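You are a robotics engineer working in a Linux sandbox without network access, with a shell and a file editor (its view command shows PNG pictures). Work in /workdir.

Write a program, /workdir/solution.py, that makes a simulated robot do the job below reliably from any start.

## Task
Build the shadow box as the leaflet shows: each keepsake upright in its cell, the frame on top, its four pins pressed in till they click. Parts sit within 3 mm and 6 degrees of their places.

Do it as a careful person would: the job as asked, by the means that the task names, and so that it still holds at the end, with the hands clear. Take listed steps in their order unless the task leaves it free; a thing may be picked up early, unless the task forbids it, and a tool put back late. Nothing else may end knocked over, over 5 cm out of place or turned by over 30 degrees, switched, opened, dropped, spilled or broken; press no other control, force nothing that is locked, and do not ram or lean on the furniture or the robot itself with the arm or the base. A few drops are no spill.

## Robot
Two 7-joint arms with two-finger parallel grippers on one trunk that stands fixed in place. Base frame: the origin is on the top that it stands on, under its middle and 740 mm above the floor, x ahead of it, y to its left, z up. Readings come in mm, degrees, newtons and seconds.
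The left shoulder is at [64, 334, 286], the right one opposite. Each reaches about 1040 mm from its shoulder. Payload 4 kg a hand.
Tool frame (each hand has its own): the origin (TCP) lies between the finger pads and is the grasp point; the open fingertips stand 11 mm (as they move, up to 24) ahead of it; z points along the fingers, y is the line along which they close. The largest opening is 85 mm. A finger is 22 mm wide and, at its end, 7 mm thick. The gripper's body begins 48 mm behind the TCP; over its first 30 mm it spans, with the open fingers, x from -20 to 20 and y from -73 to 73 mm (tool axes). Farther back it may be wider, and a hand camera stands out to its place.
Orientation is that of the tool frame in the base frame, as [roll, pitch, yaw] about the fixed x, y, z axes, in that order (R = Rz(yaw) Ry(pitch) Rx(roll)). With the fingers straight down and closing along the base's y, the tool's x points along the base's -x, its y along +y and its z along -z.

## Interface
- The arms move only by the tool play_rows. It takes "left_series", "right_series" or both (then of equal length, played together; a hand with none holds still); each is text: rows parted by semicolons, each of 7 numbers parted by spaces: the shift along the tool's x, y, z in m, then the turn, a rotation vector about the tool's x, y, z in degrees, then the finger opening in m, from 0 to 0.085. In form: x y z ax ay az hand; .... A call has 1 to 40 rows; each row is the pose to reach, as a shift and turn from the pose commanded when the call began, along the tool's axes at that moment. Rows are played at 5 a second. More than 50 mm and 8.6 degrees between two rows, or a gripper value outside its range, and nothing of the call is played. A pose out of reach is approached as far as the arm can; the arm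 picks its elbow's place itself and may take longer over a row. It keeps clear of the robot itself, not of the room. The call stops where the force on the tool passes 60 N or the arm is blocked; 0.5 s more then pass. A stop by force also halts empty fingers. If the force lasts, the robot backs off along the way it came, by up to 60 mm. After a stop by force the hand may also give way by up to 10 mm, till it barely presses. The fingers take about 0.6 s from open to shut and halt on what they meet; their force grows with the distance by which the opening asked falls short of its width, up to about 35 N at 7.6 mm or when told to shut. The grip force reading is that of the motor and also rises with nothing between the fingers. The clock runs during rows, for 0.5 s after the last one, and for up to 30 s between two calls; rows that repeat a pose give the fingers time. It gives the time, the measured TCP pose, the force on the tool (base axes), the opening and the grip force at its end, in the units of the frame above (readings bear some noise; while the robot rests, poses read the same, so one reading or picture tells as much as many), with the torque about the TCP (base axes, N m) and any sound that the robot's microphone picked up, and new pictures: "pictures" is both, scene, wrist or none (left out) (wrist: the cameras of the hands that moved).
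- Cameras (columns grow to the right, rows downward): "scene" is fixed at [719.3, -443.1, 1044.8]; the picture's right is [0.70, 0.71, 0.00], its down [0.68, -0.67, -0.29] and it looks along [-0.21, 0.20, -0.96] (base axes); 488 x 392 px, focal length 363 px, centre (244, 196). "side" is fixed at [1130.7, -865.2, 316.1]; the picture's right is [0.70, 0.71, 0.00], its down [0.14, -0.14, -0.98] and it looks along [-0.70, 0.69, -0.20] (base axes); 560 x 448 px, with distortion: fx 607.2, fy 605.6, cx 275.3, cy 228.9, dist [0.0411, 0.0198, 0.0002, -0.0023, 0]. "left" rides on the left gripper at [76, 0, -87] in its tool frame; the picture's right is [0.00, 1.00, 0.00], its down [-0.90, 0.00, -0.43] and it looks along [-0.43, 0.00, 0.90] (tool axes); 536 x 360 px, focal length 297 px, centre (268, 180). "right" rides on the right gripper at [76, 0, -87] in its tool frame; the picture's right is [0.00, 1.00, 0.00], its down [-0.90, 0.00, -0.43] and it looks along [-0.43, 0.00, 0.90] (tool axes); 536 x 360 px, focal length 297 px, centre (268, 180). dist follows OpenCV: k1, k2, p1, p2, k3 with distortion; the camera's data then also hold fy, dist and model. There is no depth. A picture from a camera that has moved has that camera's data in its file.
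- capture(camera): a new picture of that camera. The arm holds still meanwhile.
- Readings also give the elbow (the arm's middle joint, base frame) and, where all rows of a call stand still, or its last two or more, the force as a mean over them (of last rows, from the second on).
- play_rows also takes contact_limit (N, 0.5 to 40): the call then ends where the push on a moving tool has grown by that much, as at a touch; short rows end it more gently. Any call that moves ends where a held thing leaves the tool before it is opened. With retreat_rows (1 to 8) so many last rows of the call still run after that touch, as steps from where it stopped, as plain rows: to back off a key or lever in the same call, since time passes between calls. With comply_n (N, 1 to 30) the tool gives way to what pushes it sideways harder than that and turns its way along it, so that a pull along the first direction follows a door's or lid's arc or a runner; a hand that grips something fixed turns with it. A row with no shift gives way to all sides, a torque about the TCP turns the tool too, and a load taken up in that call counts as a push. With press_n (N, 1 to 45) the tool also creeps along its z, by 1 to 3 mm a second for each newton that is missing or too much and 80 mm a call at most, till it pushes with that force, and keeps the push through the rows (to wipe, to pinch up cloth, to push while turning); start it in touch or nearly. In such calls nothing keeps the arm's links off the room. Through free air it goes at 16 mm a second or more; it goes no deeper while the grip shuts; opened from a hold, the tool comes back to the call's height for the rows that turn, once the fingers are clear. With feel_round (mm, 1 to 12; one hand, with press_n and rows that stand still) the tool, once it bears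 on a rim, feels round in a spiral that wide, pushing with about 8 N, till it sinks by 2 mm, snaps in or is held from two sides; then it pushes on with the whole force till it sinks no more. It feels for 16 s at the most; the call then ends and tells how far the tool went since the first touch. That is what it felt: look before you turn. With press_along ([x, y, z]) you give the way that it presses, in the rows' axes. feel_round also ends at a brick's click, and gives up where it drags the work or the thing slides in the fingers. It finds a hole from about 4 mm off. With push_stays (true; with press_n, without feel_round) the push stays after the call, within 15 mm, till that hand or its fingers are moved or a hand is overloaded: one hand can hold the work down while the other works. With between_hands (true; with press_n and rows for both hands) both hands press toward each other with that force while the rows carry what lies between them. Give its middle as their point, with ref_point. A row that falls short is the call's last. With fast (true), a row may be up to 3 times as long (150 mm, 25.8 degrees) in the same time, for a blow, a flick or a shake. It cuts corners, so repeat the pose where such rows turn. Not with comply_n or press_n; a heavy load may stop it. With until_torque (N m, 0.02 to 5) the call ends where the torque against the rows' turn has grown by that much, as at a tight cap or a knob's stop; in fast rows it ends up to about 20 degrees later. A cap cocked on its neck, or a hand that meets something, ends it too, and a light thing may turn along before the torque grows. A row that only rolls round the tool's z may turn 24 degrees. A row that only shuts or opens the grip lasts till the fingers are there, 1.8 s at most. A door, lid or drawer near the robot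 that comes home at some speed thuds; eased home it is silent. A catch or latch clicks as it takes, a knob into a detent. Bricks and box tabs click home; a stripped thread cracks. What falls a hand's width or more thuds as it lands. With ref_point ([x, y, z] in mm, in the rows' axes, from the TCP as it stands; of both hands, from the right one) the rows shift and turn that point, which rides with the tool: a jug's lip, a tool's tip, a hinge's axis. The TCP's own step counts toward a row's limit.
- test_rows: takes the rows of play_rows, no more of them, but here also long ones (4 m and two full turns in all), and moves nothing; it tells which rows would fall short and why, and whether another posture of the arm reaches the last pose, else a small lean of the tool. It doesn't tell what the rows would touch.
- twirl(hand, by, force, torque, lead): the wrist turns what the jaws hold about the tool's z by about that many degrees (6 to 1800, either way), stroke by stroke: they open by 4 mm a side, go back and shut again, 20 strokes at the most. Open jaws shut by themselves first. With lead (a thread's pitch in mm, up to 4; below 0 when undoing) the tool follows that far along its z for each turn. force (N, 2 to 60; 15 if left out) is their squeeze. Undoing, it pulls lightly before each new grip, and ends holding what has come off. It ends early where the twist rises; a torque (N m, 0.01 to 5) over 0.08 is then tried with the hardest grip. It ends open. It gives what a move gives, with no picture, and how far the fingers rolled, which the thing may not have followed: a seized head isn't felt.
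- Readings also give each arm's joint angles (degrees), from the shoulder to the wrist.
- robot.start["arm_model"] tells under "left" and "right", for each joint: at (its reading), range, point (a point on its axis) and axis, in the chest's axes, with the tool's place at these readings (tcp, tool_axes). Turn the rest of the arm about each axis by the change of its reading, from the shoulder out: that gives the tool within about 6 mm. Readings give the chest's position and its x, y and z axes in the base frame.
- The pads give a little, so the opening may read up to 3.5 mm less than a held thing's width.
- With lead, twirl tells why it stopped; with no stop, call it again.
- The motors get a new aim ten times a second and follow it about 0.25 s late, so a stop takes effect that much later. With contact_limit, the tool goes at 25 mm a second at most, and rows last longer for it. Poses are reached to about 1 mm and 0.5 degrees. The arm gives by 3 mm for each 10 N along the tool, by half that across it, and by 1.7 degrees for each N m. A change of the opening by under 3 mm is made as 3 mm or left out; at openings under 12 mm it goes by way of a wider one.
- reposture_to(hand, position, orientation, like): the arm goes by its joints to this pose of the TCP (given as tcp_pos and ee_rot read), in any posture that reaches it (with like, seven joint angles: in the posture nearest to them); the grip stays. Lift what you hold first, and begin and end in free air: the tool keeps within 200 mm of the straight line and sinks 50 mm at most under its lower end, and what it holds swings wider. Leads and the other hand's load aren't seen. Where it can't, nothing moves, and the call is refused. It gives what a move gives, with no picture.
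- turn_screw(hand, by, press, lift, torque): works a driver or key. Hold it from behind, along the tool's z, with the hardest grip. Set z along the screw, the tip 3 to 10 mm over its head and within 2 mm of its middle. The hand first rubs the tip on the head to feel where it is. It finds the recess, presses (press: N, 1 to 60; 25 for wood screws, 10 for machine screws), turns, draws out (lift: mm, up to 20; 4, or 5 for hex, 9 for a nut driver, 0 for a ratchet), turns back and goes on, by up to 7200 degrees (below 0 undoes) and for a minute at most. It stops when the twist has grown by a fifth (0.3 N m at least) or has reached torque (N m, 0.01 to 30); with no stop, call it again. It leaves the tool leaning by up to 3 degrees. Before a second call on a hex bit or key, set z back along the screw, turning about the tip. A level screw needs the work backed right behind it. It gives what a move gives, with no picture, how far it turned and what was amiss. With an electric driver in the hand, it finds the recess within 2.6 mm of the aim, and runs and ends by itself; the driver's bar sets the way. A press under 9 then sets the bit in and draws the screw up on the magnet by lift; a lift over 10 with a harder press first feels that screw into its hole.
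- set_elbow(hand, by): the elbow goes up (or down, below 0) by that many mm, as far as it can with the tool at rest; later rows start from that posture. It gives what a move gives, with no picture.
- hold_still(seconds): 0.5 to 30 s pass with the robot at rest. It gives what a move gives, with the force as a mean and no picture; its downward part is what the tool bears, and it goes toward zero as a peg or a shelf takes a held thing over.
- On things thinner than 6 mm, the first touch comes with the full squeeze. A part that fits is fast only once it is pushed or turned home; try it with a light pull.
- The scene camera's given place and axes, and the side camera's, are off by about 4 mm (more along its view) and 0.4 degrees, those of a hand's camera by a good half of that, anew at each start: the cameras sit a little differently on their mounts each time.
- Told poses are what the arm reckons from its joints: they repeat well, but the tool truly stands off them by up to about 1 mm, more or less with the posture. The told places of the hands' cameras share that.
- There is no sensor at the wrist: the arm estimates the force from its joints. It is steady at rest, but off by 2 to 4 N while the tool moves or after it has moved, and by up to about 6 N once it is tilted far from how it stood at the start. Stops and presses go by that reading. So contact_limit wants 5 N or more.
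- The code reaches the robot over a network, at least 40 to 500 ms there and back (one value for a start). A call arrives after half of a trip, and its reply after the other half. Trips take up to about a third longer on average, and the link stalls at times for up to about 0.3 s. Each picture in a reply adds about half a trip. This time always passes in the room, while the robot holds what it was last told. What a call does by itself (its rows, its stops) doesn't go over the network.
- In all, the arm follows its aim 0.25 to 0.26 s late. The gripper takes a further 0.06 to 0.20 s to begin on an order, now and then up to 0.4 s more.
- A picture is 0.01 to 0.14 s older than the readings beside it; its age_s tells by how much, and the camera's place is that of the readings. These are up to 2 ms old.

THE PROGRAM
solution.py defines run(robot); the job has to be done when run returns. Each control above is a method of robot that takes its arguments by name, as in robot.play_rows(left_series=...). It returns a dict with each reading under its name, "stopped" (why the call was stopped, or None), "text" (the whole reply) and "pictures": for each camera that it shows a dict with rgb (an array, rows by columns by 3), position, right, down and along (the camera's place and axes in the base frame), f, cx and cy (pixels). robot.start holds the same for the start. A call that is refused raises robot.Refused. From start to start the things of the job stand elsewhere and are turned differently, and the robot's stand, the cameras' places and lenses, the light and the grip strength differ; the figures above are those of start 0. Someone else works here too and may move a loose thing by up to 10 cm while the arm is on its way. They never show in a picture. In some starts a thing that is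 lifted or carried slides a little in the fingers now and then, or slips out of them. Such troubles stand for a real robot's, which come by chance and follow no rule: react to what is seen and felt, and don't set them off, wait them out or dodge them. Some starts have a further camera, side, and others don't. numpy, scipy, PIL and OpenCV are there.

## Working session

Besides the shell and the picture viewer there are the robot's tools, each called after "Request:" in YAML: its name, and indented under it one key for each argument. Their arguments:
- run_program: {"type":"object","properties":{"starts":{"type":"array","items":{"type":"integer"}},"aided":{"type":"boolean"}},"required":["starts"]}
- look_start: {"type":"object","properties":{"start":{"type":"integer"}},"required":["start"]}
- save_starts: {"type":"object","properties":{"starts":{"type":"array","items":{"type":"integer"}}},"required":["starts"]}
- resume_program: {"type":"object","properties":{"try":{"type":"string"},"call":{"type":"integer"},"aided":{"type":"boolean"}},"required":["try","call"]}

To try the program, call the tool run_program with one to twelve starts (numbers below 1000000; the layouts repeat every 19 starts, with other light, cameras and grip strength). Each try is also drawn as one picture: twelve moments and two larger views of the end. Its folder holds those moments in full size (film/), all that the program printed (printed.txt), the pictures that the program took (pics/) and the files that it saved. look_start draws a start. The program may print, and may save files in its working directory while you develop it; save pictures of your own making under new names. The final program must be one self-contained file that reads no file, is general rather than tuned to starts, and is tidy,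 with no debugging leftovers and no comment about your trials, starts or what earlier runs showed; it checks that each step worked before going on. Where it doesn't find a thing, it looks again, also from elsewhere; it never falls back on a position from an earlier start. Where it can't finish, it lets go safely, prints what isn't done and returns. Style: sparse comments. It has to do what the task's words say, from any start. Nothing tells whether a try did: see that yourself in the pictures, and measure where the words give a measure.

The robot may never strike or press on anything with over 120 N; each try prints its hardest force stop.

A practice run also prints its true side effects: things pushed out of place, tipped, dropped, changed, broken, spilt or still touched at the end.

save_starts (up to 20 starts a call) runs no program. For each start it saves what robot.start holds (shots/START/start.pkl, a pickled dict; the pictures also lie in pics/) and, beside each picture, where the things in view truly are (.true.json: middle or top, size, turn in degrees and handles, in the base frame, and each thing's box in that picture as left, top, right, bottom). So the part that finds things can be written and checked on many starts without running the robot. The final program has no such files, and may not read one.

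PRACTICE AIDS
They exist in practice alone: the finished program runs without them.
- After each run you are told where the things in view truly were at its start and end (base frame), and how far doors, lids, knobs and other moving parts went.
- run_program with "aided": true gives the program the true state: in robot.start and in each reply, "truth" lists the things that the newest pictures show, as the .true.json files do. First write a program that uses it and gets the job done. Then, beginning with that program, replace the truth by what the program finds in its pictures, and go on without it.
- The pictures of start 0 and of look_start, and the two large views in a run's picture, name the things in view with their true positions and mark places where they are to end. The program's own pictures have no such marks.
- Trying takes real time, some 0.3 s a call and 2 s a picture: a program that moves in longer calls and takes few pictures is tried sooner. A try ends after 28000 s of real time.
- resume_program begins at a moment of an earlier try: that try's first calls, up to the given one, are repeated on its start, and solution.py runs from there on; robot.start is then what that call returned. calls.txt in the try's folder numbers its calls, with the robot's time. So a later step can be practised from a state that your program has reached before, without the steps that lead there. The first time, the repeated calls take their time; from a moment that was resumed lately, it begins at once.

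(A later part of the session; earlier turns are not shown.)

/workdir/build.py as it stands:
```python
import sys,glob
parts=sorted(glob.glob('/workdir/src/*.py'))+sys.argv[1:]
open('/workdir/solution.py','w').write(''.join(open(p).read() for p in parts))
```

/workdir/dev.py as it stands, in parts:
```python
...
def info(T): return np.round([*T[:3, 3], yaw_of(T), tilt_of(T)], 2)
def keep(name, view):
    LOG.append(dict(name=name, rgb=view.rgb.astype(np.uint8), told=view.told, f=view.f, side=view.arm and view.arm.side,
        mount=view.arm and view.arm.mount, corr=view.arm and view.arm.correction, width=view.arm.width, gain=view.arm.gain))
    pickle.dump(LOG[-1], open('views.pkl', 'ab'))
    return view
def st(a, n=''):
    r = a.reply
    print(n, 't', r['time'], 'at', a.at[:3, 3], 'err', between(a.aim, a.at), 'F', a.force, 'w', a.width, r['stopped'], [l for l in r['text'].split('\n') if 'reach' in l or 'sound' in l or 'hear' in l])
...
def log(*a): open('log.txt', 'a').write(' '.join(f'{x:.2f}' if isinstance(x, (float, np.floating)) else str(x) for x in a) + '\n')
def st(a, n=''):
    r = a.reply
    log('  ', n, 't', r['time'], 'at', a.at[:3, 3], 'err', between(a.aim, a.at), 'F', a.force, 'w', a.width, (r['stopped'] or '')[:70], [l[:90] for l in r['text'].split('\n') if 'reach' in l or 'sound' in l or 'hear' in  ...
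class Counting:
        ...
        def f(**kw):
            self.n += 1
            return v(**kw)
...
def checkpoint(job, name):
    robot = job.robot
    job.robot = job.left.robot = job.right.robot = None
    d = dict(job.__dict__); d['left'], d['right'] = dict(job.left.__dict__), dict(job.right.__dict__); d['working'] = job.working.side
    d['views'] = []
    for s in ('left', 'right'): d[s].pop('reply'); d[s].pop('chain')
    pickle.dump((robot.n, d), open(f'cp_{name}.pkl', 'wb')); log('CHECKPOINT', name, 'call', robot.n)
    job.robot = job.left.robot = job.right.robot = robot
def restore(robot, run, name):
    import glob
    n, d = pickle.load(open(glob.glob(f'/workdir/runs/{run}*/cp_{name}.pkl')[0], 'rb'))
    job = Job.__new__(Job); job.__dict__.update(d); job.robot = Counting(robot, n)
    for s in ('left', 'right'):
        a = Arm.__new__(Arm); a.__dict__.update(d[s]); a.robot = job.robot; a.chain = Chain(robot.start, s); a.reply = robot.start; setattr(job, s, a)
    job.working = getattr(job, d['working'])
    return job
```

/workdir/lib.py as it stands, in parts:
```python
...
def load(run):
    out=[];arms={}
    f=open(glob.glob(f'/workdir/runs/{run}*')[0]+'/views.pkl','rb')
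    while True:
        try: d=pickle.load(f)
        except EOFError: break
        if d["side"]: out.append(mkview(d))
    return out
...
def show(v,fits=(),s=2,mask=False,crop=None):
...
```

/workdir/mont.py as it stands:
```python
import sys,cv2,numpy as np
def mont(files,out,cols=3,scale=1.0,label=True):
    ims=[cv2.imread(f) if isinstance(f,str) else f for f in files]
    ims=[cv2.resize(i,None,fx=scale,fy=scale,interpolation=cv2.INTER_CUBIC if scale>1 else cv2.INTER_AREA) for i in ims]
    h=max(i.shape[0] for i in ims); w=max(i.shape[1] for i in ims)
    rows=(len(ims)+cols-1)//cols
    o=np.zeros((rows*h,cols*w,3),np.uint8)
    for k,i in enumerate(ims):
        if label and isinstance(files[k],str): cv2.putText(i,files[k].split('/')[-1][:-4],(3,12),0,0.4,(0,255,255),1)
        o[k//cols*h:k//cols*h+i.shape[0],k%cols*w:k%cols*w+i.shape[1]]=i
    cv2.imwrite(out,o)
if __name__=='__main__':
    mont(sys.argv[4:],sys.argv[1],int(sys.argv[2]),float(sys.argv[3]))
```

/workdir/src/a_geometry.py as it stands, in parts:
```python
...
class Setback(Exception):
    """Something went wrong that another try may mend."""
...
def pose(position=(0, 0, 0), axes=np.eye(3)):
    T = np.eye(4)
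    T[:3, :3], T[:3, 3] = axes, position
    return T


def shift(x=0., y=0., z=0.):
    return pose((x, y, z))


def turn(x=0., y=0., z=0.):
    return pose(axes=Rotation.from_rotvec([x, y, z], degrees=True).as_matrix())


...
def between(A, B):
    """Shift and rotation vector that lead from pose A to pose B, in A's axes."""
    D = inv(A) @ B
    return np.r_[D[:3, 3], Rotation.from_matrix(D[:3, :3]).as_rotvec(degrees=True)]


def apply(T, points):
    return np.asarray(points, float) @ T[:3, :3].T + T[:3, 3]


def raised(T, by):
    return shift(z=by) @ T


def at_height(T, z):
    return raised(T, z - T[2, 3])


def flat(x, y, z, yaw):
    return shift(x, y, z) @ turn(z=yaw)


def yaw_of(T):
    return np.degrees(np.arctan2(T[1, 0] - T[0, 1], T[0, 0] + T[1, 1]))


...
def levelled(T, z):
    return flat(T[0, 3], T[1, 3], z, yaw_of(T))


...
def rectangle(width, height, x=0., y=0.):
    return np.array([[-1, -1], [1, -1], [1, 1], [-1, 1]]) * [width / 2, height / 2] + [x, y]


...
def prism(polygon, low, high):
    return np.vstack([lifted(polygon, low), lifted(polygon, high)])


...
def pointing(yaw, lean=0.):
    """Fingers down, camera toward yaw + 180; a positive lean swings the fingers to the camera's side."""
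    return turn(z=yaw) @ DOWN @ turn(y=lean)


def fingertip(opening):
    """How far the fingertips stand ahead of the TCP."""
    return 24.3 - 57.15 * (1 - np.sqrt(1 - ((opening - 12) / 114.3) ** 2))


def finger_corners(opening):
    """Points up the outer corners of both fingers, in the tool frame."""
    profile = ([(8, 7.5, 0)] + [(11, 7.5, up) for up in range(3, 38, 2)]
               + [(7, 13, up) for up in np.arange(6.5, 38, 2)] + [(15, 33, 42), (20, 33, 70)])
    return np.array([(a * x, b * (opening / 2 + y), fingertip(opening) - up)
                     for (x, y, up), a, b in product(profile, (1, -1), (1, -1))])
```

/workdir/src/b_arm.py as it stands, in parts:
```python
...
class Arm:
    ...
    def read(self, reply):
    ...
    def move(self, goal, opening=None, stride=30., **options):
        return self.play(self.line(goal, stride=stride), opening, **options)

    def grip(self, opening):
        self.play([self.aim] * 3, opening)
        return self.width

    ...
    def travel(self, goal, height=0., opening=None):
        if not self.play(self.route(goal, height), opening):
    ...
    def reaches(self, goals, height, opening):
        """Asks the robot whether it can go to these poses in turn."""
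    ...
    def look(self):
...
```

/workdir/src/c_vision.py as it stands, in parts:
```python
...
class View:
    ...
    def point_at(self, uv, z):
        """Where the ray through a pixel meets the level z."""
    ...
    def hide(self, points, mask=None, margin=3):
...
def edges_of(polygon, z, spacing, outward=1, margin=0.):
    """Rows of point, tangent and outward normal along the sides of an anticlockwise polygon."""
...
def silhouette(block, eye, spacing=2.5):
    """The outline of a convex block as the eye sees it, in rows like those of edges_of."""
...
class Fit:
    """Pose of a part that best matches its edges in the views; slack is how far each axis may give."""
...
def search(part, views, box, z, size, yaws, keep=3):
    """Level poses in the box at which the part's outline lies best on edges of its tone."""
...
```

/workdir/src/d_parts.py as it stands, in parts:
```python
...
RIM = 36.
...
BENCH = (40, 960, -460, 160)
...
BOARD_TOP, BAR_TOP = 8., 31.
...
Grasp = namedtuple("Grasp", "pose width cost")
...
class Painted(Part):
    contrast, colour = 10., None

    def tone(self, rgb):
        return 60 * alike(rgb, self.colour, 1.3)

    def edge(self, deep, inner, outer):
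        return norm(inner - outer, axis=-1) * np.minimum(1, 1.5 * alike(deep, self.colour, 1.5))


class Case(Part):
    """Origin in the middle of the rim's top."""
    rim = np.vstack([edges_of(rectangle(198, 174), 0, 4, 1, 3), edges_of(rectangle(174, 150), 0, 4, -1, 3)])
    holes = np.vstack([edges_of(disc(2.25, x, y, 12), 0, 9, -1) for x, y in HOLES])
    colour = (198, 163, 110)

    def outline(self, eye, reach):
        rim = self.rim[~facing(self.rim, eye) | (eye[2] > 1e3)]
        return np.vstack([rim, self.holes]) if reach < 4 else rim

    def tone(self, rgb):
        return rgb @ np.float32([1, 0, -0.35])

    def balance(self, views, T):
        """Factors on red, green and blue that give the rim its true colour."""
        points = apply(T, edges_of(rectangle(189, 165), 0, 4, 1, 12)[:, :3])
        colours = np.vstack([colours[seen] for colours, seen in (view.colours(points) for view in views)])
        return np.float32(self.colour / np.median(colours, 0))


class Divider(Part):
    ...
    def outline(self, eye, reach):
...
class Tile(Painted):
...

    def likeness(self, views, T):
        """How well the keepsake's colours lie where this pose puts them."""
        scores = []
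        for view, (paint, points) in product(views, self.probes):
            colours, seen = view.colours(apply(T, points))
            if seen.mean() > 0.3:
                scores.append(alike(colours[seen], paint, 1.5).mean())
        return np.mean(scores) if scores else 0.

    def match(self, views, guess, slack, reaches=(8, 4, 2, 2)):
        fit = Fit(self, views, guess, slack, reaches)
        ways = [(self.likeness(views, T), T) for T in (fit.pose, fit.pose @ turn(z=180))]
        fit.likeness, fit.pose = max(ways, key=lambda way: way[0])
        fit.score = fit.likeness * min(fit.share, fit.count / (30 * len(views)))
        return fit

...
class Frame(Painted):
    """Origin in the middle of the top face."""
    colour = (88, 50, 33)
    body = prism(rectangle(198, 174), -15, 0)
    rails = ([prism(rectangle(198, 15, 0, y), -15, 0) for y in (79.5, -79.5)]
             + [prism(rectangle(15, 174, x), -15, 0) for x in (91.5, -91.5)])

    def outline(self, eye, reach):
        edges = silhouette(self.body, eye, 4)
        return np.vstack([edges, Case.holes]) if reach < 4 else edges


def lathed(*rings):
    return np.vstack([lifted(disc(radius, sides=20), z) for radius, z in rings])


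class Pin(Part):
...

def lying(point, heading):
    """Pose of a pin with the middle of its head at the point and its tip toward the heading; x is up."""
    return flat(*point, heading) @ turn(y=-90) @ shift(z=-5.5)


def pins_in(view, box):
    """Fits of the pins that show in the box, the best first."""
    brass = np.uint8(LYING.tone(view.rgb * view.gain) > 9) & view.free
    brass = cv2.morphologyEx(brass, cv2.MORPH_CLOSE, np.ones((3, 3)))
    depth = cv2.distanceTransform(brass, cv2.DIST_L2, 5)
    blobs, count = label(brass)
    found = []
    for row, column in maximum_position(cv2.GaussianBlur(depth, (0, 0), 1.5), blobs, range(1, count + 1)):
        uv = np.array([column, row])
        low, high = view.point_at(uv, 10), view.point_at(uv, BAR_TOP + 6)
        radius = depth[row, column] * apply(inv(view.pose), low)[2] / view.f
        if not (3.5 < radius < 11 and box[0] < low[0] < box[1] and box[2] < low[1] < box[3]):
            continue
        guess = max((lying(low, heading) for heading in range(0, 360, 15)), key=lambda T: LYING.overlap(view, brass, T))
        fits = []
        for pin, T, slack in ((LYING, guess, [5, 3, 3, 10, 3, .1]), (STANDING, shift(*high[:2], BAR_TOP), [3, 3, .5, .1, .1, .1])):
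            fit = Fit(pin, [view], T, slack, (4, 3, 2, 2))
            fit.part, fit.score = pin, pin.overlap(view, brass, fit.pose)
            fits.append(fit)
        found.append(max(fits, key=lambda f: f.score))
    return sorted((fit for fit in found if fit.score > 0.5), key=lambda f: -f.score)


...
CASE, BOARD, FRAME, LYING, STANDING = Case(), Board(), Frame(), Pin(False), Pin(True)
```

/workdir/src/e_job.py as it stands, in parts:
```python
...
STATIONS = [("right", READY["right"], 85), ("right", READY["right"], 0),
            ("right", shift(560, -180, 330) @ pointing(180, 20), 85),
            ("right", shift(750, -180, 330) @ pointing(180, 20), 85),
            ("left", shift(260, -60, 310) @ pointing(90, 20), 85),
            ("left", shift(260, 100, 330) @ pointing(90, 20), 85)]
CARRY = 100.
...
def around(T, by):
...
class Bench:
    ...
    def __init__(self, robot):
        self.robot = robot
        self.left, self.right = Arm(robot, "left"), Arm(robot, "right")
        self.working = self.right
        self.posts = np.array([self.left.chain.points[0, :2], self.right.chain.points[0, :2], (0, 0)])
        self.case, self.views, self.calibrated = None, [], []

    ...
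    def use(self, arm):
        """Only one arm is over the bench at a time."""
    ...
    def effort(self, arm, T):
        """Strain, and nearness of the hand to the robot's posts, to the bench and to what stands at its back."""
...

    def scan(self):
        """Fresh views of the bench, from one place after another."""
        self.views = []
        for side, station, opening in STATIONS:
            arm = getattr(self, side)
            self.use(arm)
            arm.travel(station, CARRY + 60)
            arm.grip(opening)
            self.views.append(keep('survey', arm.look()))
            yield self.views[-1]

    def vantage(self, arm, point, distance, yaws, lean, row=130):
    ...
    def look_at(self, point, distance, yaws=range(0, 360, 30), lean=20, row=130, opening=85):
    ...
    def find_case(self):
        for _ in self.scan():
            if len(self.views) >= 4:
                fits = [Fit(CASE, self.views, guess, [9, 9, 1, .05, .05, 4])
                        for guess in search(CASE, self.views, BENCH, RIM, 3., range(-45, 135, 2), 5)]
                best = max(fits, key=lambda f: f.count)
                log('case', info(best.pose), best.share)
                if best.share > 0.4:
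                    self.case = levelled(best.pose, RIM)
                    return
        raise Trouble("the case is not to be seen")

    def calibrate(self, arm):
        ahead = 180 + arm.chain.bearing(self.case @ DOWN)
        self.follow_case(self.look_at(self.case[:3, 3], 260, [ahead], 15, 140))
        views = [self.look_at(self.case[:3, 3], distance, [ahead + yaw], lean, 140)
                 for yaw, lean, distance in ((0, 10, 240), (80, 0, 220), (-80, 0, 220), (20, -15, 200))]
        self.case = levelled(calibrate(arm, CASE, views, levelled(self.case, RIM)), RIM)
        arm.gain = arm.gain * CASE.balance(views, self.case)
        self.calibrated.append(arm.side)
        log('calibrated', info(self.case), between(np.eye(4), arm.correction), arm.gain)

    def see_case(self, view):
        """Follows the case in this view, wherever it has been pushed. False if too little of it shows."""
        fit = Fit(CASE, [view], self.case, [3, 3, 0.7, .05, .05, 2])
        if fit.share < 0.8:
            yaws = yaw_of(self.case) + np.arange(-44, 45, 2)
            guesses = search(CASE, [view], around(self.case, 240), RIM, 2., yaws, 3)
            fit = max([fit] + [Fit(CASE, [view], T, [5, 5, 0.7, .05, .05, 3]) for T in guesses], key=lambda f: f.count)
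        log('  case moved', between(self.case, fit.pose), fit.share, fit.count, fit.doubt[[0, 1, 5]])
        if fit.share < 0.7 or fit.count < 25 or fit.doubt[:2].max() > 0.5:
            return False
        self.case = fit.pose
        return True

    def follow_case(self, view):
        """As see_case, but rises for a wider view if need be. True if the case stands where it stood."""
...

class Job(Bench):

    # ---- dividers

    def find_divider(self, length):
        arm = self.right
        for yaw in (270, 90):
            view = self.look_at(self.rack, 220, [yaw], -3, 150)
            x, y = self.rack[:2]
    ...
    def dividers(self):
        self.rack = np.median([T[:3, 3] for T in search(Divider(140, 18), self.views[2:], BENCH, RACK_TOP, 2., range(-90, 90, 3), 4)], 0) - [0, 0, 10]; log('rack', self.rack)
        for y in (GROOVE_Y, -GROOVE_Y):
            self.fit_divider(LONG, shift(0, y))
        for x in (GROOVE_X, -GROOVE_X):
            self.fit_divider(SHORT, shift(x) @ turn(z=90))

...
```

View /workdir/v/a.png

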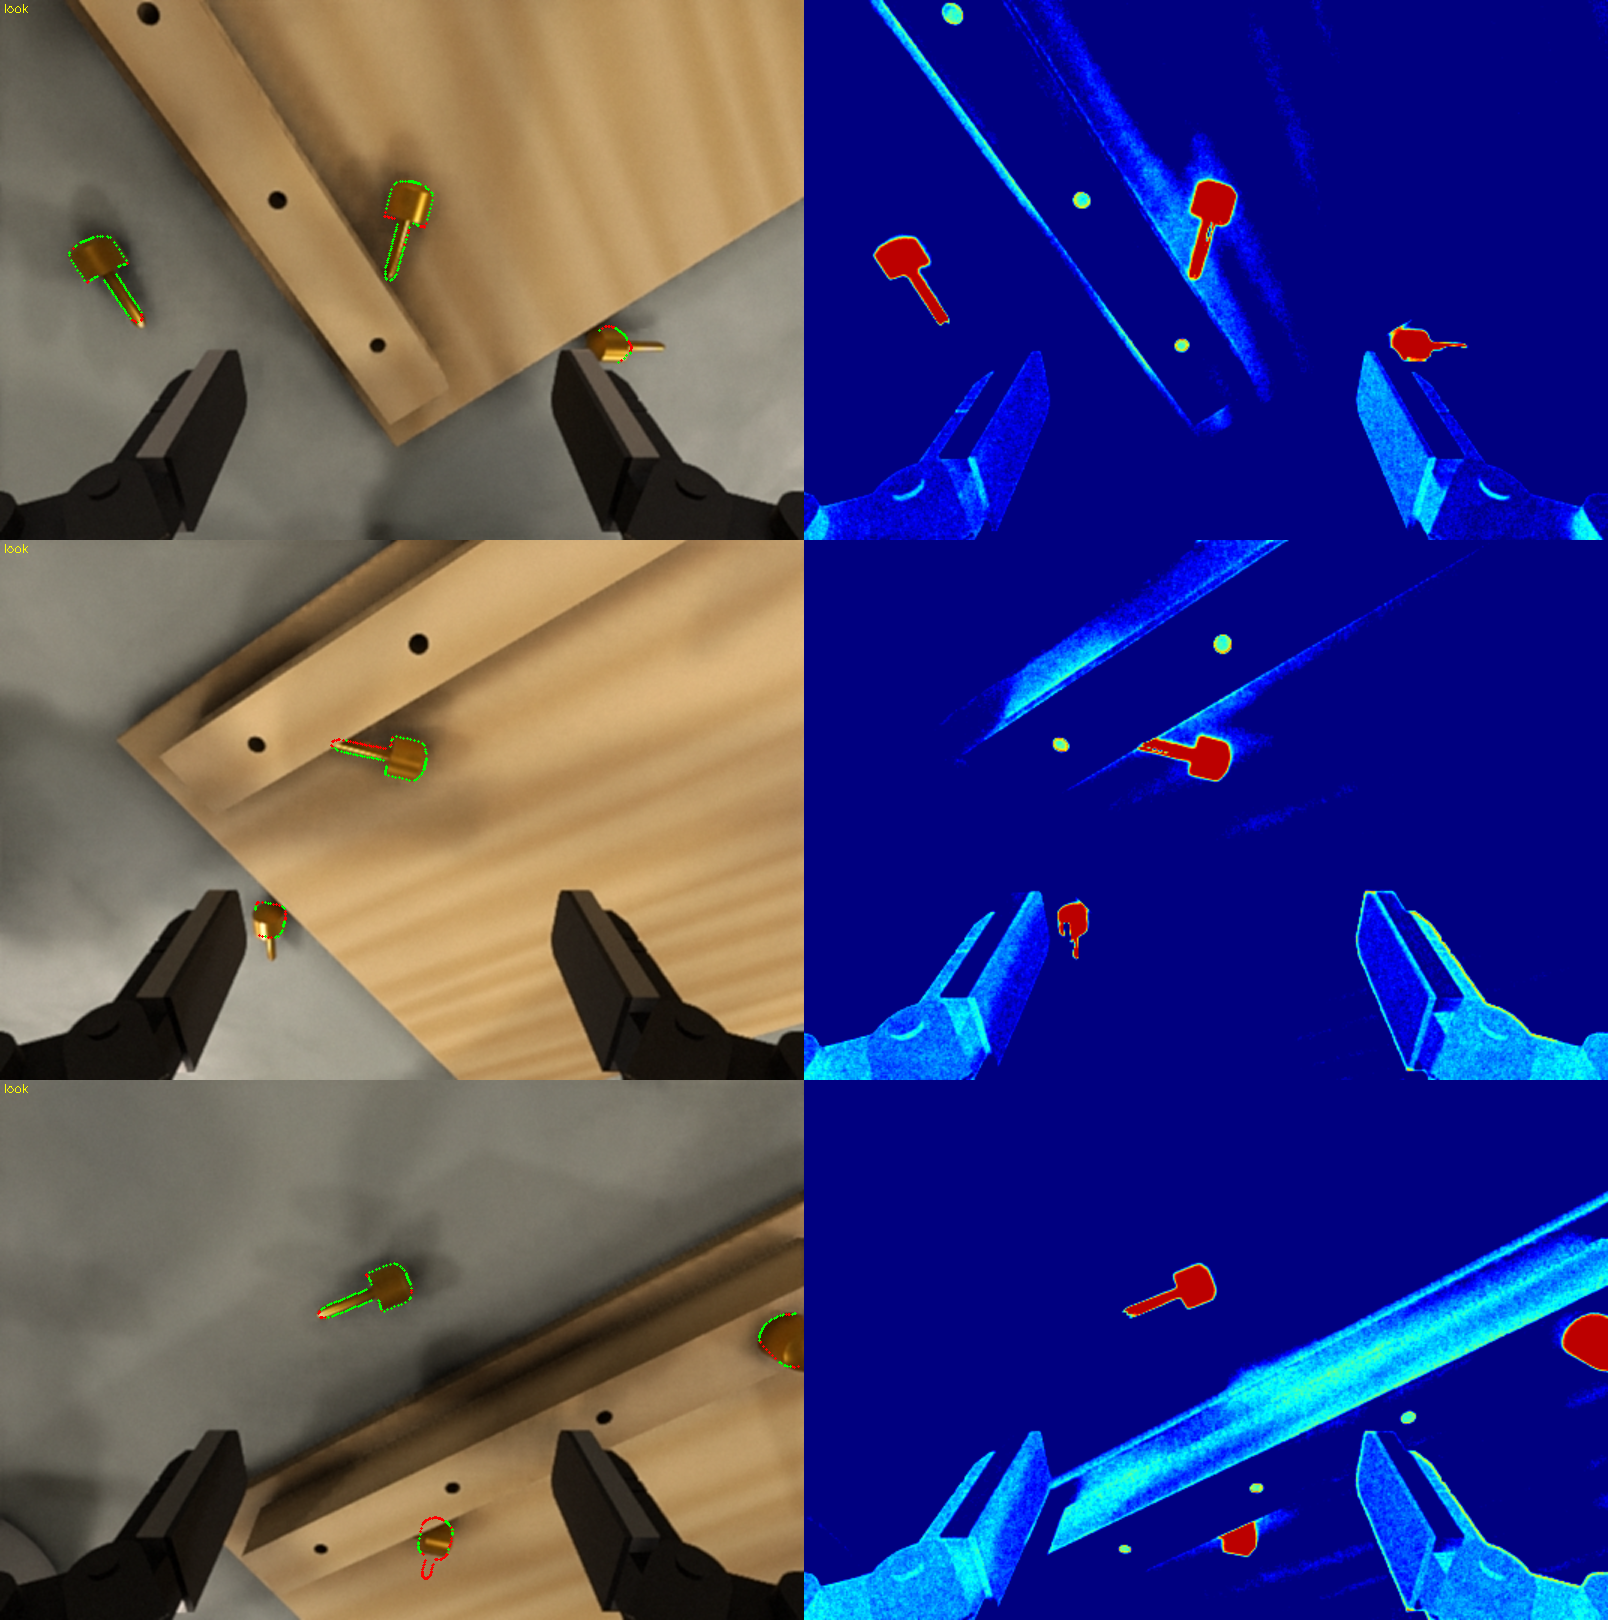

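```bash
cd /workdir && cp -r src src_ctx3 && python3 - <<'E'
s=open('src/d_parts.py').read()
s=s.replace("LYING.tone(view.rgb * view.gain) > 9","LYING.tone(view.rgb * view.gain) > 6").replace("3.5 < radius < 11","2.8 < radius < 11").replace("fit.score > 0.5), key","fit.score > 0.4), key")
s=s.replace("(LYING, guess, [5, 3, 3, 10, 3, .1])","(LYING, guess, [.3, 3, 3, 10, 1, .1])")
s=s.replace('''def pins_in(view, box):
    """Fits of the pins that show in the box, the best first."""
    brass = np.uint8(LYING.tone(view.rgb * view.gain) > 6) & view.free
    brass = cv2.morphologyEx(brass, cv2.MORPH_CLOSE, np.ones((3, 3)))
''','''def brass_in(view):
    brass = np.uint8(LYING.tone(view.rgb * view.gain) > 6)
    return cv2.morphologyEx(brass, cv2.MORPH_CLOSE, np.ones((3, 3))) & view.free


def pins_in(view, box, level):
    """Fits of the pins that show in the box, the best first; level gives the height of what is under a point."""
    brass = brass_in(view)
''')
s=s.replace("low, high = view.point_at(uv, 10), view.point_at(uv, BAR_TOP + 6)","low, high = view.point_at(uv, level(view.point_at(uv, 12)) + 6.5), view.point_at(uv, BAR_TOP + 6)")
s=s.replace('''        edges = silhouette(self.body, eye, 4)
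        return np.vstack([edges, Case.holes]) if reach < 4 else edges
''','''        edges = silhouette(self.body, eye, 4)
        return np.vstack([edges, Case.holes]) if reach < 4 else edges

    def __init__(self):
        self.grasps = [Grasp(turn(z=90 * k) @ shift(0, 91.5 if k % 2 else 79.5, -10) @ pointing(flip, lean)
                             @ shift(z=-fingertip(15)), 15, k % 2 + abs(lean - 20) / 15)
                       for k, flip, lean in product(range(4), (0, 180), (10, 20, 30))]
''')
s=s.replace('''def lying(point, heading):''','''def pin_grasps(standing, inserting):
    """Grasps in the axes of a pin. One that lies is inserted from a grasp that leans toward its tip."""
    def fingers(along, across, yaw, lean, width):
        clearance = 0.8 + 8 * abs(np.sin(np.radians(lean)))
        tips = shift(0, 0, clearance + 0.7) if standing else inv(lying((0, 0, 6.5), 0)) @ shift(along, across, clearance)
        return tips @ pointing(yaw, lean) @ shift(z=-fingertip(width))

    if standing:
        return [Grasp(fingers(0, 0, yaw, lean, 13), 13, abs(lean) / 15) for yaw, lean in product(range(0, 360, 30), (0, -10, -20, 10))]
    if inserting:
        return [Grasp(fingers(along, 0, 0, -18, 13), 13, abs(along) / 3) for along in (0, -2, 2, 4)]
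    leans = (0, 10, -10, 20, -20)
    return ([Grasp(fingers(along, 0, yaw, lean, 13), 13, abs(along) / 4 + abs(lean) / 10)
             for along, yaw, lean in product((0, 4, -4, 8, -8), (0, 180), leans)]
            + [Grasp(fingers(9, across, yaw, lean, 31), 31, 3 + abs(across) / 4 + abs(lean) / 10)
               for across, yaw, lean in product((0, 4, -4, 6, -6), (90, 270), leans)])


def heading_of(pin):
    return np.degrees(np.arctan2(-pin[1, 2], -pin[0, 2]))


def lying(point, heading):''')
open('src/d_parts.py','w').write(s)

s=open('src/e_job.py').read()
head,tail=s.split("class Job(Bench):")
head=head.replace("self.case, self.views, self.calibrated = None, [], []","self.views, self.calibrated = {}, []\n        self.case = self.board = self.source = None\n        self.top, self.height = CASE, RIM")
head=head.replace('''    def scan(self):
        """Fresh views of the bench, from one place after another."""
        self.views = []
        for side, station, opening in STATIONS:
            arm = getattr(self, side)
            self.use(arm)
            arm.travel(station, CARRY + 60)
            arm.grip(opening)
            self.views.append(keep('survey', arm.look()))
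            yield self.views[-1]
''','''    def boxes(self):
        """What stands about: the middle of its top, its half length and its half width."""
        return [(at_height(self.case, self.height), 99, 87), (self.board, 125, 142),
                (self.board @ shift(0, 112, BAR_TOP - BOARD_TOP), 100, 12)]

    def level(self, point):
        return max([0] + [T[2, 3] for T, x, y in self.boxes() if (np.abs(apply(inv(T), point)[:2]) < (x, y)).all()])

    def clash(self, T, opening, others=()):
        """How deep the open fingers would reach into what stands about."""
        corners = apply(T, finger_corners(opening))
        depth = 0.
        for top, x, y in chain(self.boxes(), others):
            p = apply(inv(top), corners)
            depth = max(depth, np.min([x + 1 - np.abs(p[:, 0]), y + 1 - np.abs(p[:, 1]), -p[:, 2]], 0).max())
        return depth

    def scan(self, order=range(len(STATIONS))):
        """Fresh views of the bench, from one place after another."""
        for k in order:
            side, station, opening = STATIONS[k]
            arm = getattr(self, side)
            self.use(arm)
            arm.travel(station, CARRY + 60)
            arm.grip(opening)
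            self.views[k] = keep('survey', arm.look())
            yield self.views[k]
''')
head=head.replace('''                fits = [Fit(CASE, self.views, guess, [9, 9, 1, .05, .05, 4])
                        for guess in search(CASE, self.views, BENCH, RIM, 3., range(-45, 135, 2), 5)]''','''                views = list(self.views.values())
                fits = [Fit(CASE, views, guess, [9, 9, 1, .05, .05, 4])
                        for guess in search(CASE, views, BENCH, RIM, 3., range(-45, 135, 2), 5)]''')
head=head.replace('''    def calibrate(self, arm):''','''    def find_board(self, views):
        guesses = search(BOARD, views, BENCH, BOARD_TOP, 3., range(-44, 45, 2))
        best = max((Fit(BOARD, views, guess, [9, 9, .1, .05, .05, 4]) for guess in guesses), key=lambda f: f.count)
        log('board', info(best.pose), best.share, best.count)
        if best.share > 0.35 or self.board is None:
            self.board = levelled(best.pose, BOARD_TOP)

    def calibrate(self, arm):''')
head=head.replace('''        fit = Fit(CASE, [view], self.case, [3, 3, 0.7, .05, .05, 2])
        if fit.share < 0.8:
            yaws = yaw_of(self.case) + np.arange(-44, 45, 2)
            guesses = search(CASE, [view], around(self.case, 240), RIM, 2., yaws, 3)
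            fit = max([fit] + [Fit(CASE, [view], T, [5, 5, 0.7, .05, .05, 3]) for T in guesses], key=lambda f: f.count)
        log('  case moved', between(self.case, fit.pose), fit.share, fit.count, fit.doubt[[0, 1, 5]])
        if fit.share < 0.7 or fit.count < 25 or fit.doubt[:2].max() > 0.5:
            return False
        self.case = fit.pose
        return True
''','''        fit = Fit(self.top, [view], levelled(self.case, self.height), [3, 3, 0.7, .05, .05, 2])
        if fit.share < 0.8:
            yaws = yaw_of(self.case) + np.arange(-44, 45, 2)
            guesses = search(self.top, [view], around(self.case, 240), self.height, 2., yaws, 3)
            fit = max([fit] + [Fit(self.top, [view], T, [5, 5, 0.7, .05, .05, 3]) for T in guesses], key=lambda f: f.count)
        log('  case moved', between(self.case, raised(fit.pose, RIM - self.height)), fit.share, fit.count, fit.doubt[[0, 1, 5]])
        if fit.share < 0.7 or fit.count < 25 or fit.doubt[:2].max() > 0.5:
            return False
        self.case = raised(fit.pose, RIM - self.height)
        return True
''')
head=head.rstrip()+'''

    def choose(self, options):
        """Of options (cost, arm, grasp, goals), the cheapest that the robot says it can reach."""
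        for cost, arm, grasp, goals in sorted(options, key=lambda option: option[0])[:12]:
            if cost < np.inf:
                self.use(arm)
                if arm.reaches(goals, CARRY, grasp.width + 6):
                    log('  plan', arm.side, cost, grasp.cost, grasp.width)
                    return grasp, goals
        raise Setback("it is out of reach")

    def take(self, goal, width, play):
        """Down round a thing of this width, with so much play between the fingers, and up with it."""
        arm = self.working
        arm.move(raised(goal, 22), width + play, stride=6)
        if not arm.move(goal, stride=5, contact_limit=10):
            st(arm, 'in the way')
            if arm.at[2, 3] > goal[2, 3] + 4:
                raise Setback("something is in the way of the fingers")
            arm.move(raised(arm.at, 1))
        found = arm.grip(width - 9); st(arm, 'gripped')
        if not -min(4.5, width / 2) < found - width < 2:
            raise Setback("it was not gripped")
        self.source = arm.aim
        if not arm.move(raised(arm.aim, 16), stride=4):
            st(arm, 'lift')
            raise Setback("it did not come up")
        st(arm, 'lifted')

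    def release(self, opening):
        arm = self.working
        arm.grip(opening)
        self.source = None
        arm.move(raised(arm.aim, 40), stride=6)


'''
tail=tail.replace("self.views[2:], BENCH","[self.views[2], self.views[3]], BENCH")
tail+='''
    # ---- frame

    def spot_frame(self, view):
        fits = [Fit(FRAME, [view], guess, [6, 6, 2, 1, 1, 4]) for guess in search(FRAME, [view], BENCH, 27, 3., range(0, 180, 2))]
        return max(fits, key=lambda f: f.count)

    def fit_frame(self):
        for view in self.scan((3, 2, 0, 4)):
            fit = self.spot_frame(view)
            log('frame', info(fit.pose), fit.share, fit.count)
            if fit.share > 0.6 and fit.count > 60:
                break
        else:
            raise Setback("it is not to be seen")
        self.use(self.right)
        arm, T = self.right, fit.pose
        view = self.look_at(T[:3, 3], 230, lean=15, row=140)
        fit = Fit(FRAME, [view], T, [4, 4, 2, 1, 1, 3])
        log('frame', info(fit.pose), fit.share, fit.count)
        T = fit.pose
        options = []
        for grasp, a in product(FRAME.grasps, (0, 180)):
            goals = [T @ grasp.pose, raised(self.case, 15) @ turn(z=a) @ grasp.pose]
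            cost = grasp.cost + sum(self.effort(arm, goal) for goal in goals) + self.clash(goals[0], 27)
            options.append((cost + norm(between(*goals)[3:]) / 90, arm, grasp, goals))
        grasp, goals = self.choose(options)
        held = inv(grasp.pose)
        seat = turn(z=180 * round(between(self.case, goals[1] @ held)[5] / 180)) @ shift(z=15)
        arm.travel(raised(goals[0], 25), CARRY, 85)
        hover = keep('frame hover', arm.look())
        fit = Fit(FRAME, [hover, view], T, [2, 2, 1, .5, .5, 2])
        log('frame', info(fit.pose), fit.share, fit.count)
        self.take(fit.pose @ grasp.pose, 15, 12)
        aside = shift(*(-22 * np.sign(grasp.pose[:2, 3].round() * (np.abs(grasp.pose[:2, 3]) > 50) + np.round(grasp.pose[:2, 0]))), 20)
        for attempt in range(4):
            arm.travel(self.case @ seat @ aside @ inv(held), 0 if attempt else CARRY); st(arm, 'hover')
            view = keep('held', arm.look())
            fit = Fit(FRAME, [view], view.tool @ held, [2, 2, 1, 2, 2, 1])
            log('  in hand', between(view.tool @ held, fit.pose), fit.share, fit.count, fit.doubt)
            held = inv(view.tool) @ fit.pose
            for rail in FRAME.rails:
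                view.hide(apply(fit.pose, rail))
            if self.follow_case(view):
                break
        goal = self.case @ seat @ inv(held)
        arm.move(raised(goal, 10), stride=8)
        arm.move(raised(goal, 3), stride=2); st(arm, 'above')
        keep('above', arm.look())
        arm.move(raised(goal, -1), stride=1, contact_limit=6); st(arm, 'down')
        self.release(27)
        self.top, self.height = FRAME, RIM + 15
        self.see_case(self.look_at(self.case[:3, 3], 230, lean=15, row=140))
'''
open('src/e_job.py','w').write(head+"class Job(Bench):"+tail)
s=open('dev.py').read()
s=s.replace("d['views'] = []","d['views'] = {}").replace("    job.working = getattr(job, d['working'])","    job.working = getattr(job, d['working']); job.views = {}\n    for k, v in dict(board=None, source=None, top=CASE, height=RIM).items(): job.__dict__.setdefault(k, v)\n    job.top = FRAME if job.height > RIM else CASE")
s=s.replace("    for s in ('left', 'right'): d[s].pop('reply')","    d.pop('top')\n    for s in ('left', 'right'): d[s].pop('reply')")
open('dev.py','w').write(s)
E
cat > exp.py <<'E'
def run(robot):
    job = restore(robot, '028_start17', 'cal'); R, L = job.right, job.left
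    job.find_board(list(job.scan((0, 1))))
    job.fit_frame()
    c = job.case
    for p, yaw in (((0, -87, -5), 90), ((-99, 0, -5), 0), ((99, -87, -5), 135)):
        job.look_at(apply(c, p), 200, [yaw_of(c) + yaw], -20, 130)
    checkpoint(job, 'frame')
E
python3 build.py dev.py exp.py; cat > t5.py <<'E'
from lib import *
vs=load('028_start17')
b=Job.__new__(Job); b.board=None; b.case=flat(490,-198,36,2); b.height=36
b.find_board([vs[10],vs[11]]); print(info(b.board))
for k in (10,11,14,15):
    print(k,[(f.part.standing,f.pose[:3,3].round(),round(heading_of(f.pose)),round(f.score,2)) for f in pins_in(vs[k],BENCH,b.level)])
for k in (12,13): f=b.spot_frame(vs[k]); print(info(f.pose),f.share,f.count)
E
python3 t5.py; rm -f log.txt
```

```text
[ 253.21 -165.77    8.      1.      0.  ]
10 [(False, array([200., -71.,  14.]), 130, np.float64(0.78)), (True, array([326., -43.,  31.]), 87, np.float64(0.72)), (False, array([ 484., -149.,   43.]), 172, np.float64(0.49)), (True, array([ 133., -119.,   31.]), -127, np.float64(0.48)), (False, array([ 552., -184.,   43.]), -92, np.float64(0.41))]
11 [(True, array([326., -43.,  31.]), 110, np.float64(0.71)), (False, array([232.,  17.,   6.]), 168, np.float64(0.49)), (False, array([ 483., -148.,   42.]), 85, np.float64(0.47))]
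14 [(True, array([324., -42.,  31.]), -26, np.float64(0.79)), (False, array([199., -71.,  14.]), 130, np.float64(0.72)), (False, array([ 111., -118.,    7.]), -123, np.float64(0.56)), (False, array([ 544., -183.,   43.]), -91, np.float64(0.54)), (False, array([ 477., -148.,   42.]), -42, np.float64(0.49)), (True, array([238.,   9.,  31.]), 88, np.float64(0.47)), (False, array([ 519., -193.,   42.]), 105, np.float64(0.42))]
15 [(False, array([ 476., -135.,   43.]), -83, np.float64(0.75)), (False, array([198., -71.,  14.]), 140, np.float64(0.72)), (True, array([324., -42.,  31.]), -124, np.float64(0.72)), (True, array([ 124., -102.,   31.]), -54, np.float64(0.62)), (True, array([419., 141.,  31.]), 139, np.float64(0.6)), (True, array([440., 105.,  31.]), 115, np.float64(0.55)), (True, array([238.,  19.,  31.]), -116, np.float64(0.5))]
[ 490.05 -192.48    6.25    2.11    1.22] 0.7764738 182.47134
[ 743.31 -108.56   26.59  158.32    0.61] 0.9191988 184.75896
```

```bash
cd /workdir && python3 - <<'E'
s=open('src/d_parts.py').read()
i=s.index('    def likeness(self, views, T):'); j=s.index('    def match(self, views')
lk=s[i:j].replace("the keepsake's colours","the part's colours")
s=s[:i]+s[j:]
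s=s.replace("    contrast, colour = 10., None\n","    contrast, colour, probes = 10., None, []\n")
s=s.replace('''

class Case(Part):''','\n'+lk+'''
class Case(Part):''')
s=s.replace('''    body = prism(rectangle(198, 174), -15, 0)
''','''    probes = [(colour, side) for side in np.array_split(edges_of(rectangle(183, 159), 0, 4)[:, :3], 8)]
    body = prism(rectangle(198, 174), -15, 0)
''')
s=s.replace('''        fits = []
        for pin, T, slack in ((LYING, guess, [.3, 3, 3, 10, 1, .1]), (STANDING, shift(*high[:2], BAR_TOP), [3, 3, .5, .1, .1, .1])):
''','''        ways, fits = [(LYING, guess, [.3, 3, 3, 10, 1, .1])], []
        if level(high) == BAR_TOP:
            ways.append((STANDING, shift(*high[:2], BAR_TOP), [3, 3, .3, .1, .1, .1]))
        for pin, T, slack in ways:
''')
open('src/d_parts.py','w').write(s)
s=open('src/e_job.py').read()
s=s.replace("        return max(fits, key=lambda f: f.count)\n\n    def fit_frame","        for fit in fits:\n            fit.score = fit.share * FRAME.likeness([view], fit.pose) * min(1, fit.count / 80)\n        return max(fits, key=lambda f: f.score)\n\n    def fit_frame")
s=s.replace("if fit.share > 0.6 and fit.count > 60:","if fit.score > 0.5:")
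open('src/e_job.py','w').write(s)
E
sed -i 's/print(info(f.pose),f.share,f.count)/print(info(f.pose),f.share,f.count,f.score)/' t5.py; python3 t5.py; rm -f log.txt; python3 build.py dev.py exp.py
```

```text
Traceback (most recent call last):
  File "/workdir/t5.py", line 1, in <module>
    from lib import *
  File "/workdir/lib.py", line 2, in <module>
    for _p in sorted(glob.glob('/workdir/src/*.py'))+['/workdir/dev.py']: exec(compile(open(_p).read(),_p,'exec'))
                                                                          ~~~~^^^^^^^^^^^^^^^^^^^^^^^^^^^^^^^^^^^^
  File "/workdir/src/d_parts.py", line 152, in <module>
    class Frame(Painted):
  File "/workdir/src/d_parts.py", line 155, in Frame
    probes = [(colour, side) for side in np.array_split(edges_of(rectangle(183, 159), 0, 4)[:, :3], 8)]
               ^^^^^^
NameError: name 'colour' is not defined
```

Request:
resume_program:
  try: "028_start17"
  call: 432

```text
start 17: the program crashed; ended at 783 s after 0 calls; force stops 0; side effects: none; picture: runs/029_start17/film.png
truly, at the start (base frame, mm): keepsake case middle [505.0, -192.0, 18.0], turned 0.0 degrees; lighthouse tile middle [253.0, -196.0, 19.0], turned -2.0 degrees; star tile middle [337.0, -118.0, 17.0], turned 1.0 degrees; boat tile middle [179.0, -303.0, 18.0], turned -32.0 degrees; compass tile middle [167.0, -120.0, 17.0], turned 0.0 degrees; heart tile middle [363.0, -261.0, 18.0], turned 90.0 degrees; bottle tile middle [252.0, -119.0, 18.0], turned -1.0 degrees; house tile middle [254.0, -273.0, 18.0], turned 2.0 degrees; photo tile middle [338.0, -195.0, 17.0], turned -2.0 degrees; spool tile middle [108.0, -211.0, 17.0], turned 157.0 degrees; long divider middle [746.0, -339.0, 17.0], turned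 0.0 degrees; short divider middle [746.0, -273.0, 17.0], turned 0.0 degrees; long divider middle [746.0, -306.0, 17.0], turned 0.0 degrees; short divider middle [746.0, -240.0, 17.0], turned 0.0 degrees; glazed frame middle [742.0, -107.0, 20.0], turned -22.0 degrees; corner pin middle [197.0, -68.0, 14.0], turned -136.0 degrees
truly, at the end (base frame, mm): keepsake case middle [490.0, -198.0, 18.0], turned 2.0 degrees; lighthouse tile middle [428.0, -150.0, 17.0], turned 1.0 degrees; boat tile middle [547.0, -145.0, 16.0], turned 2.0 degrees; compass tile middle [431.0, -201.0, 15.0], turned 2.0 degrees; heart tile middle [491.0, -197.0, 16.0], turned 2.0 degrees; bottle tile middle [549.0, -196.0, 16.0], turned 2.0 degrees; house tile middle [434.0, -250.0, 16.0], turned 2.0 degrees; photo tile middle [492.0, -249.0, 15.0], turned 2.0 degrees; spool tile middle [551.0, -246.0, 18.0], turned 0.0 degrees; long divider middle [491.0, -223.0, 19.0], turned 2.0 degrees; short divider middle [520.0, -196.0, 19.0], turned 92.0 degrees; long divider middle [489.0, -172.0, 19.0], turned -178.0 degrees; short divider middle [461.0, -199.0, 19.0], turned 92.0 degrees; glazed frame middle [742.0, -108.0, 20.0], turned -22.0 degrees; corner pin middle [196.0, -68.0, 15.0], turned -136.0 degrees; corner pin middle [109.0, -121.0, 7.0], turned -125.0 degrees
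Traceback (most recent call last):
  File "solution.py", line 709, in <module>
    class Frame(Painted):
  File "solution.py", line 712, in Frame
    probes = [(colour, side) for side in np.array_split(edges_of(rectangle(183, 159), 0, 4)[:, :3], 8)]
               ^^^^^^
NameError: name 'colour' is not defined
```

```bash
cd /workdir && python3 - <<'E'
s=open('src/d_parts.py').read()
s=s.replace("    probes = [(colour, side) for side in np.array_split(edges_of(rectangle(183, 159), 0, 4)[:, :3], 8)]\n","")
i=s.index("    def __init__(self):\n        self.grasps"); j=s.index("def lathed")
init=s[i:j].rstrip()+"\n        self.probes = [(self.colour, side) for side in np.array_split(edges_of(rectangle(183, 159), 0, 4)[:, :3], 8)]\n\n"
s=s[:i].rstrip()+"\n\n\n"+s[j:]
k=s.index("    def outline(self, eye, reach):\n        edges = silhouette(self.body, eye, 4)")
s=s[:k]+init+s[k:]
open('src/d_parts.py','w').write(s)
E
python3 t5.py; rm -f log.txt; python3 build.py dev.py exp.py; sed -n '/^class Frame/,/^def lathed/p' src/d_parts.py; ls runs | tail -3
```

```text
[ 253.21 -165.77    8.      1.      0.  ]
10 [(False, array([200., -71.,  14.]), 130, np.float64(0.78)), (True, array([326., -43.,  31.]), 86, np.float64(0.72)), (False, array([ 484., -149.,   43.]), 172, np.float64(0.49)), (False, array([ 114., -120.,    6.]), -126, np.float64(0.42)), (False, array([ 552., -184.,   43.]), -92, np.float64(0.41))]
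11 [(True, array([326., -43.,  31.]), 111, np.float64(0.71)), (False, array([232.,  17.,   6.]), 168, np.float64(0.49)), (False, array([ 483., -148.,   42.]), 85, np.float64(0.47))]
14 [(True, array([324., -42.,  31.]), -24, np.float64(0.79)), (False, array([199., -71.,  14.]), 130, np.float64(0.72)), (False, array([ 111., -118.,    7.]), -123, np.float64(0.56)), (False, array([ 544., -183.,   43.]), -91, np.float64(0.54)), (False, array([ 477., -148.,   42.]), -42, np.float64(0.49)), (False, array([231.,  17.,   6.]), 170, np.float64(0.43)), (False, array([ 519., -193.,   42.]), 105, np.float64(0.42))]
15 [(False, array([ 476., -135.,   43.]), -83, np.float64(0.75)), (False, array([198., -71.,  14.]), 140, np.float64(0.72)), (True, array([324., -42.,  31.]), -124, np.float64(0.72)), (False, array([ 111., -118.,    6.]), -124, np.float64(0.59)), (False, array([450., 108.,   6.]), -173, np.float64(0.47)), (False, array([426., 148.,   7.]), 158, np.float64(0.46))]
[ 743.64 -107.62   25.12  158.26    0.43] 0.96028733 138.28137 0.88928306
[ 743.31 -108.56   26.59  158.32    0.61] 0.9191988 184.75896 0.85113716
class Frame(Painted):
    """Origin in the middle of the top face."""
    colour = (88, 50, 33)
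    body = prism(rectangle(198, 174), -15, 0)
    rails = ([prism(rectangle(198, 15, 0, y), -15, 0) for y in (79.5, -79.5)]
             + [prism(rectangle(15, 174, x), -15, 0) for x in (91.5, -91.5)])

    def __init__(self):
        self.grasps = [Grasp(turn(z=90 * k) @ shift(0, 91.5 if k % 2 else 79.5, -10) @ pointing(flip, lean)
                             @ shift(z=-fingertip(15)), 15, k % 2 + abs(lean - 20) / 15)
                       for k, flip, lean in product(range(4), (0, 180), (10, 20, 30))]
        self.probes = [(self.colour, side) for side in np.array_split(edges_of(rectangle(183, 159), 0, 4)[:, :3], 8)]

    def outline(self, eye, reach):
        edges = silhouette(self.body, eye, 4)
        return np.vstack([edges, Case.holes]) if reach < 4 else edges


def lathed(*rings):
027_start16
028_start17
029_start17
```

```bash
cd /workdir && python3 - <<'E'
s=open('src/d_parts.py').read()
s=s.replace('''Grasp(turn(z=90 * k) @ shift(0, 91.5 if k % 2 else 79.5, -10) @ pointing(flip, lean)
                             @ shift(z=-fingertip(15)), 15, k % 2 + abs(lean - 20) / 15)
                       for k, flip, lean in product(range(4), (0, 180), (10, 20, 30))]''','''Grasp(turn(z=90 * k) @ shift(0, 91.5 if k % 2 else 79.5, -10.6 + lean / 7) @ pointing(flip, lean)
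                             @ shift(z=-fingertip(15)), 15, k % 2 + abs(lean - 18) / 10)
                       for k, flip, lean in product(range(4), (0, 180), (10, 18))]''')
open('src/d_parts.py','w').write(s)
E
python3 build.py dev.py exp.py && python3 -c "import runpy; runpy.run_path('solution.py')" && echo ok
```

```text
ok
```

Request:
resume_program:
  try: "028_start17"
  call: 432

```text
start 17: the program ran to its end; ended at 856 s after 48 calls; force stops 0; side effects: none; picture: runs/030_start17/film.png
truly, at the start (base frame, mm): keepsake case middle [505.0, -192.0, 18.0], turned 0.0 degrees; lighthouse tile middle [253.0, -196.0, 19.0], turned -2.0 degrees; star tile middle [337.0, -118.0, 17.0], turned 1.0 degrees; boat tile middle [179.0, -303.0, 18.0], turned -32.0 degrees; compass tile middle [167.0, -120.0, 17.0], turned 0.0 degrees; heart tile middle [363.0, -261.0, 18.0], turned 90.0 degrees; bottle tile middle [252.0, -119.0, 18.0], turned -1.0 degrees; house tile middle [254.0, -273.0, 18.0], turned 2.0 degrees; photo tile middle [338.0, -195.0, 17.0], turned -2.0 degrees; spool tile middle [108.0, -211.0, 17.0], turned 157.0 degrees; long divider middle [746.0, -339.0, 17.0], turned 0.0 degrees; short divider middle [746.0, -273.0, 17.0], turned 0.0 degrees; long divider middle [746.0, -306.0, 17.0], turned 0.0 degrees; short divider middle [746.0, -240.0, 17.0], turned 0.0 degrees; glazed frame middle [742.0, -107.0, 20.0], turned -22.0 degrees; corner pin middle [197.0, -68.0, 14.0], turned -136.0 degrees
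truly, at the end (base frame, mm): keepsake case middle [490.0, -198.0, 18.0], turned 2.0 degrees; lighthouse tile middle [428.0, -150.0, 17.0], turned 2.0 degrees; star tile middle [490.0, -147.0, 15.0], turned 2.0 degrees; boat tile middle [547.0, -145.0, 16.0], turned 2.0 degrees; compass tile middle [431.0, -201.0, 15.0], turned 2.0 degrees; heart tile middle [491.0, -197.0, 16.0], turned 2.0 degrees; bottle tile middle [549.0, -196.0, 16.0], turned 2.0 degrees; house tile middle [434.0, -250.0, 16.0], turned 2.0 degrees; photo tile middle [492.0, -249.0, 15.0], turned 2.0 degrees; spool tile middle [551.0, -246.0, 18.0], turned 0.0 degrees; long divider middle [491.0, -223.0, 19.0], turned 2.0 degrees; short divider middle [520.0, -196.0, 19.0], turned 92.0 degrees; long divider middle [489.0, -172.0, 19.0], turned -178.0 degrees; short divider middle [461.0, -199.0, 19.0], turned 92.0 degrees; glazed frame middle [490.0, -197.0, 41.0], turned 2.0 degrees; corner pin middle [196.0, -68.0, 15.0], turned -136.0 degrees
```

```bash
cd /workdir && rm -f v/a.png && cat runs/030_start17/log.txt && cat > t5.py <<'E'
from lib import *
vs=load('030_start17')
mont([show(v,s=1) for v in vs[3:]],'v/a.png',3)
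E
python3 t5.py
```

```text
board [ 253.18 -165.96    7.92    0.97    0.03] 1.00 250.58
frame [ 743.52 -108.59   26.33  158.31    0.32] 0.97 192.95
frame [ 743.15 -108.42   26.67  158.36    0.07] 1.00 182.00
  plan right 0.71 0.00 15
frame [ 743.24 -108.6    26.86  158.33    0.22] 0.92 239.01
   gripped t 805.40 at [765.7 -32.1  42.2] err [0.14 0.06 0.05 0.1  0.23 0.25] F [ 2.2 -1.9  2. ] w 15.90  
   lifted t 807.60 at [765.3 -31.8  57.5] err [-0.54 -0.07  0.57 -0.07  0.13  0.16] F [ 1.  -1.  -2.9] w 15.90  
   hover t 810.80 at [ 458.7 -142.    86.1] err [-0.4   0.   -0.16  0.04 -0.07  0.12] F [ 0.1 -1.6 -3.4] w 15.90  
  in hand [ 0.   -0.4   0.01 -0.04  0.01  0.03] 0.87 13.00 [2.   0.27 1.   1.99 1.98 0.2 ]
  case moved [ 2.    0.17 -0.41  0.   -0.    0.04] 0.75 32.82 [5.   0.06 0.09]
  case moved [ 0.12  0.21  0.18  0.   -0.   -0.  ] 0.89 124.90 [0.12 0.06 0.04]
   hover t 814.30 at [ 459.9 -142.1   85.7] err [ 0.21 -0.02  0.44  0.17 -0.07  0.03] F [ 0.1  0.5 -2.1] w 15.90  
  in hand [ 0.    0.03 -0.    0.   -0.01 -0.03] 0.87 13.00 [2.   0.27 1.   1.99 1.98 0.2 ]
  case moved [-0.    0.04 -0.28 -0.   -0.    0.01] 0.74 32.71 [3.   0.06 0.08]
  case moved [ 0.08 -0.06  0.04 -0.01 -0.01 -0.03] 0.90 125.55 [0.12 0.06 0.04]
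   hover t 819.20 at [ 460.1 -142.6   85.5] err [ 0.24  0.36  0.63  0.1  -0.01 -0.18] F [ 0.4 -0.4 -2.1] w 15.90  
  in hand [-0.    0.04 -0.    0.    0.    0.02] 0.87 13.00 [2.   0.27 1.   1.99 1.98 0.2 ]
  case moved [16.07  0.01 -0.14  0.01  0.01  0.06] 0.59 31.97 [5.   0.06 0.09]
  case moved [ 0.    0.01 -0.13  0.01 -0.    0.  ] 0.90 123.88 [0.12 0.05 0.04]
   hover t 822.70 at [ 459.8 -142.4   85.5] err [ 0.04  0.23  0.48 -0.02 -0.08  0.16] F [-1.5  0.3 -1.3] w 15.90  
  in hand [-0.   -0.04  0.   -0.   -0.02 -0.08] 0.87 13.00 [2.   0.27 1.   1.99 1.98 0.21]
  case moved [-0.    0.06 -0.04  0.01  0.01  0.08] 0.71 31.10 [3.   0.07 0.09]
  case moved [ 0.09  0.1   0.2  -0.    0.   -0.  ] 0.90 125.96 [0.12 0.05 0.04]
   above t 831.30 at [ 481. -119.   69.] err [ 0.26 -0.21  0.38 -0.08 -0.02  0.11] F [-0.3 -0.4 -2.6] w 15.90  
   down t 832.70 at [ 479.9 -118.8   64.7] err [-0.87 -0.46  0.33  0.05 -0.02  0.01] F [ 0.1 -0.7 -2.9] w 15.90  
  case moved [-0.42  0.58 -3.82  0.01  0.    0.01] 0.97 130.00 [0.07 0.06 0.04]
CHECKPOINT frame call 480
```

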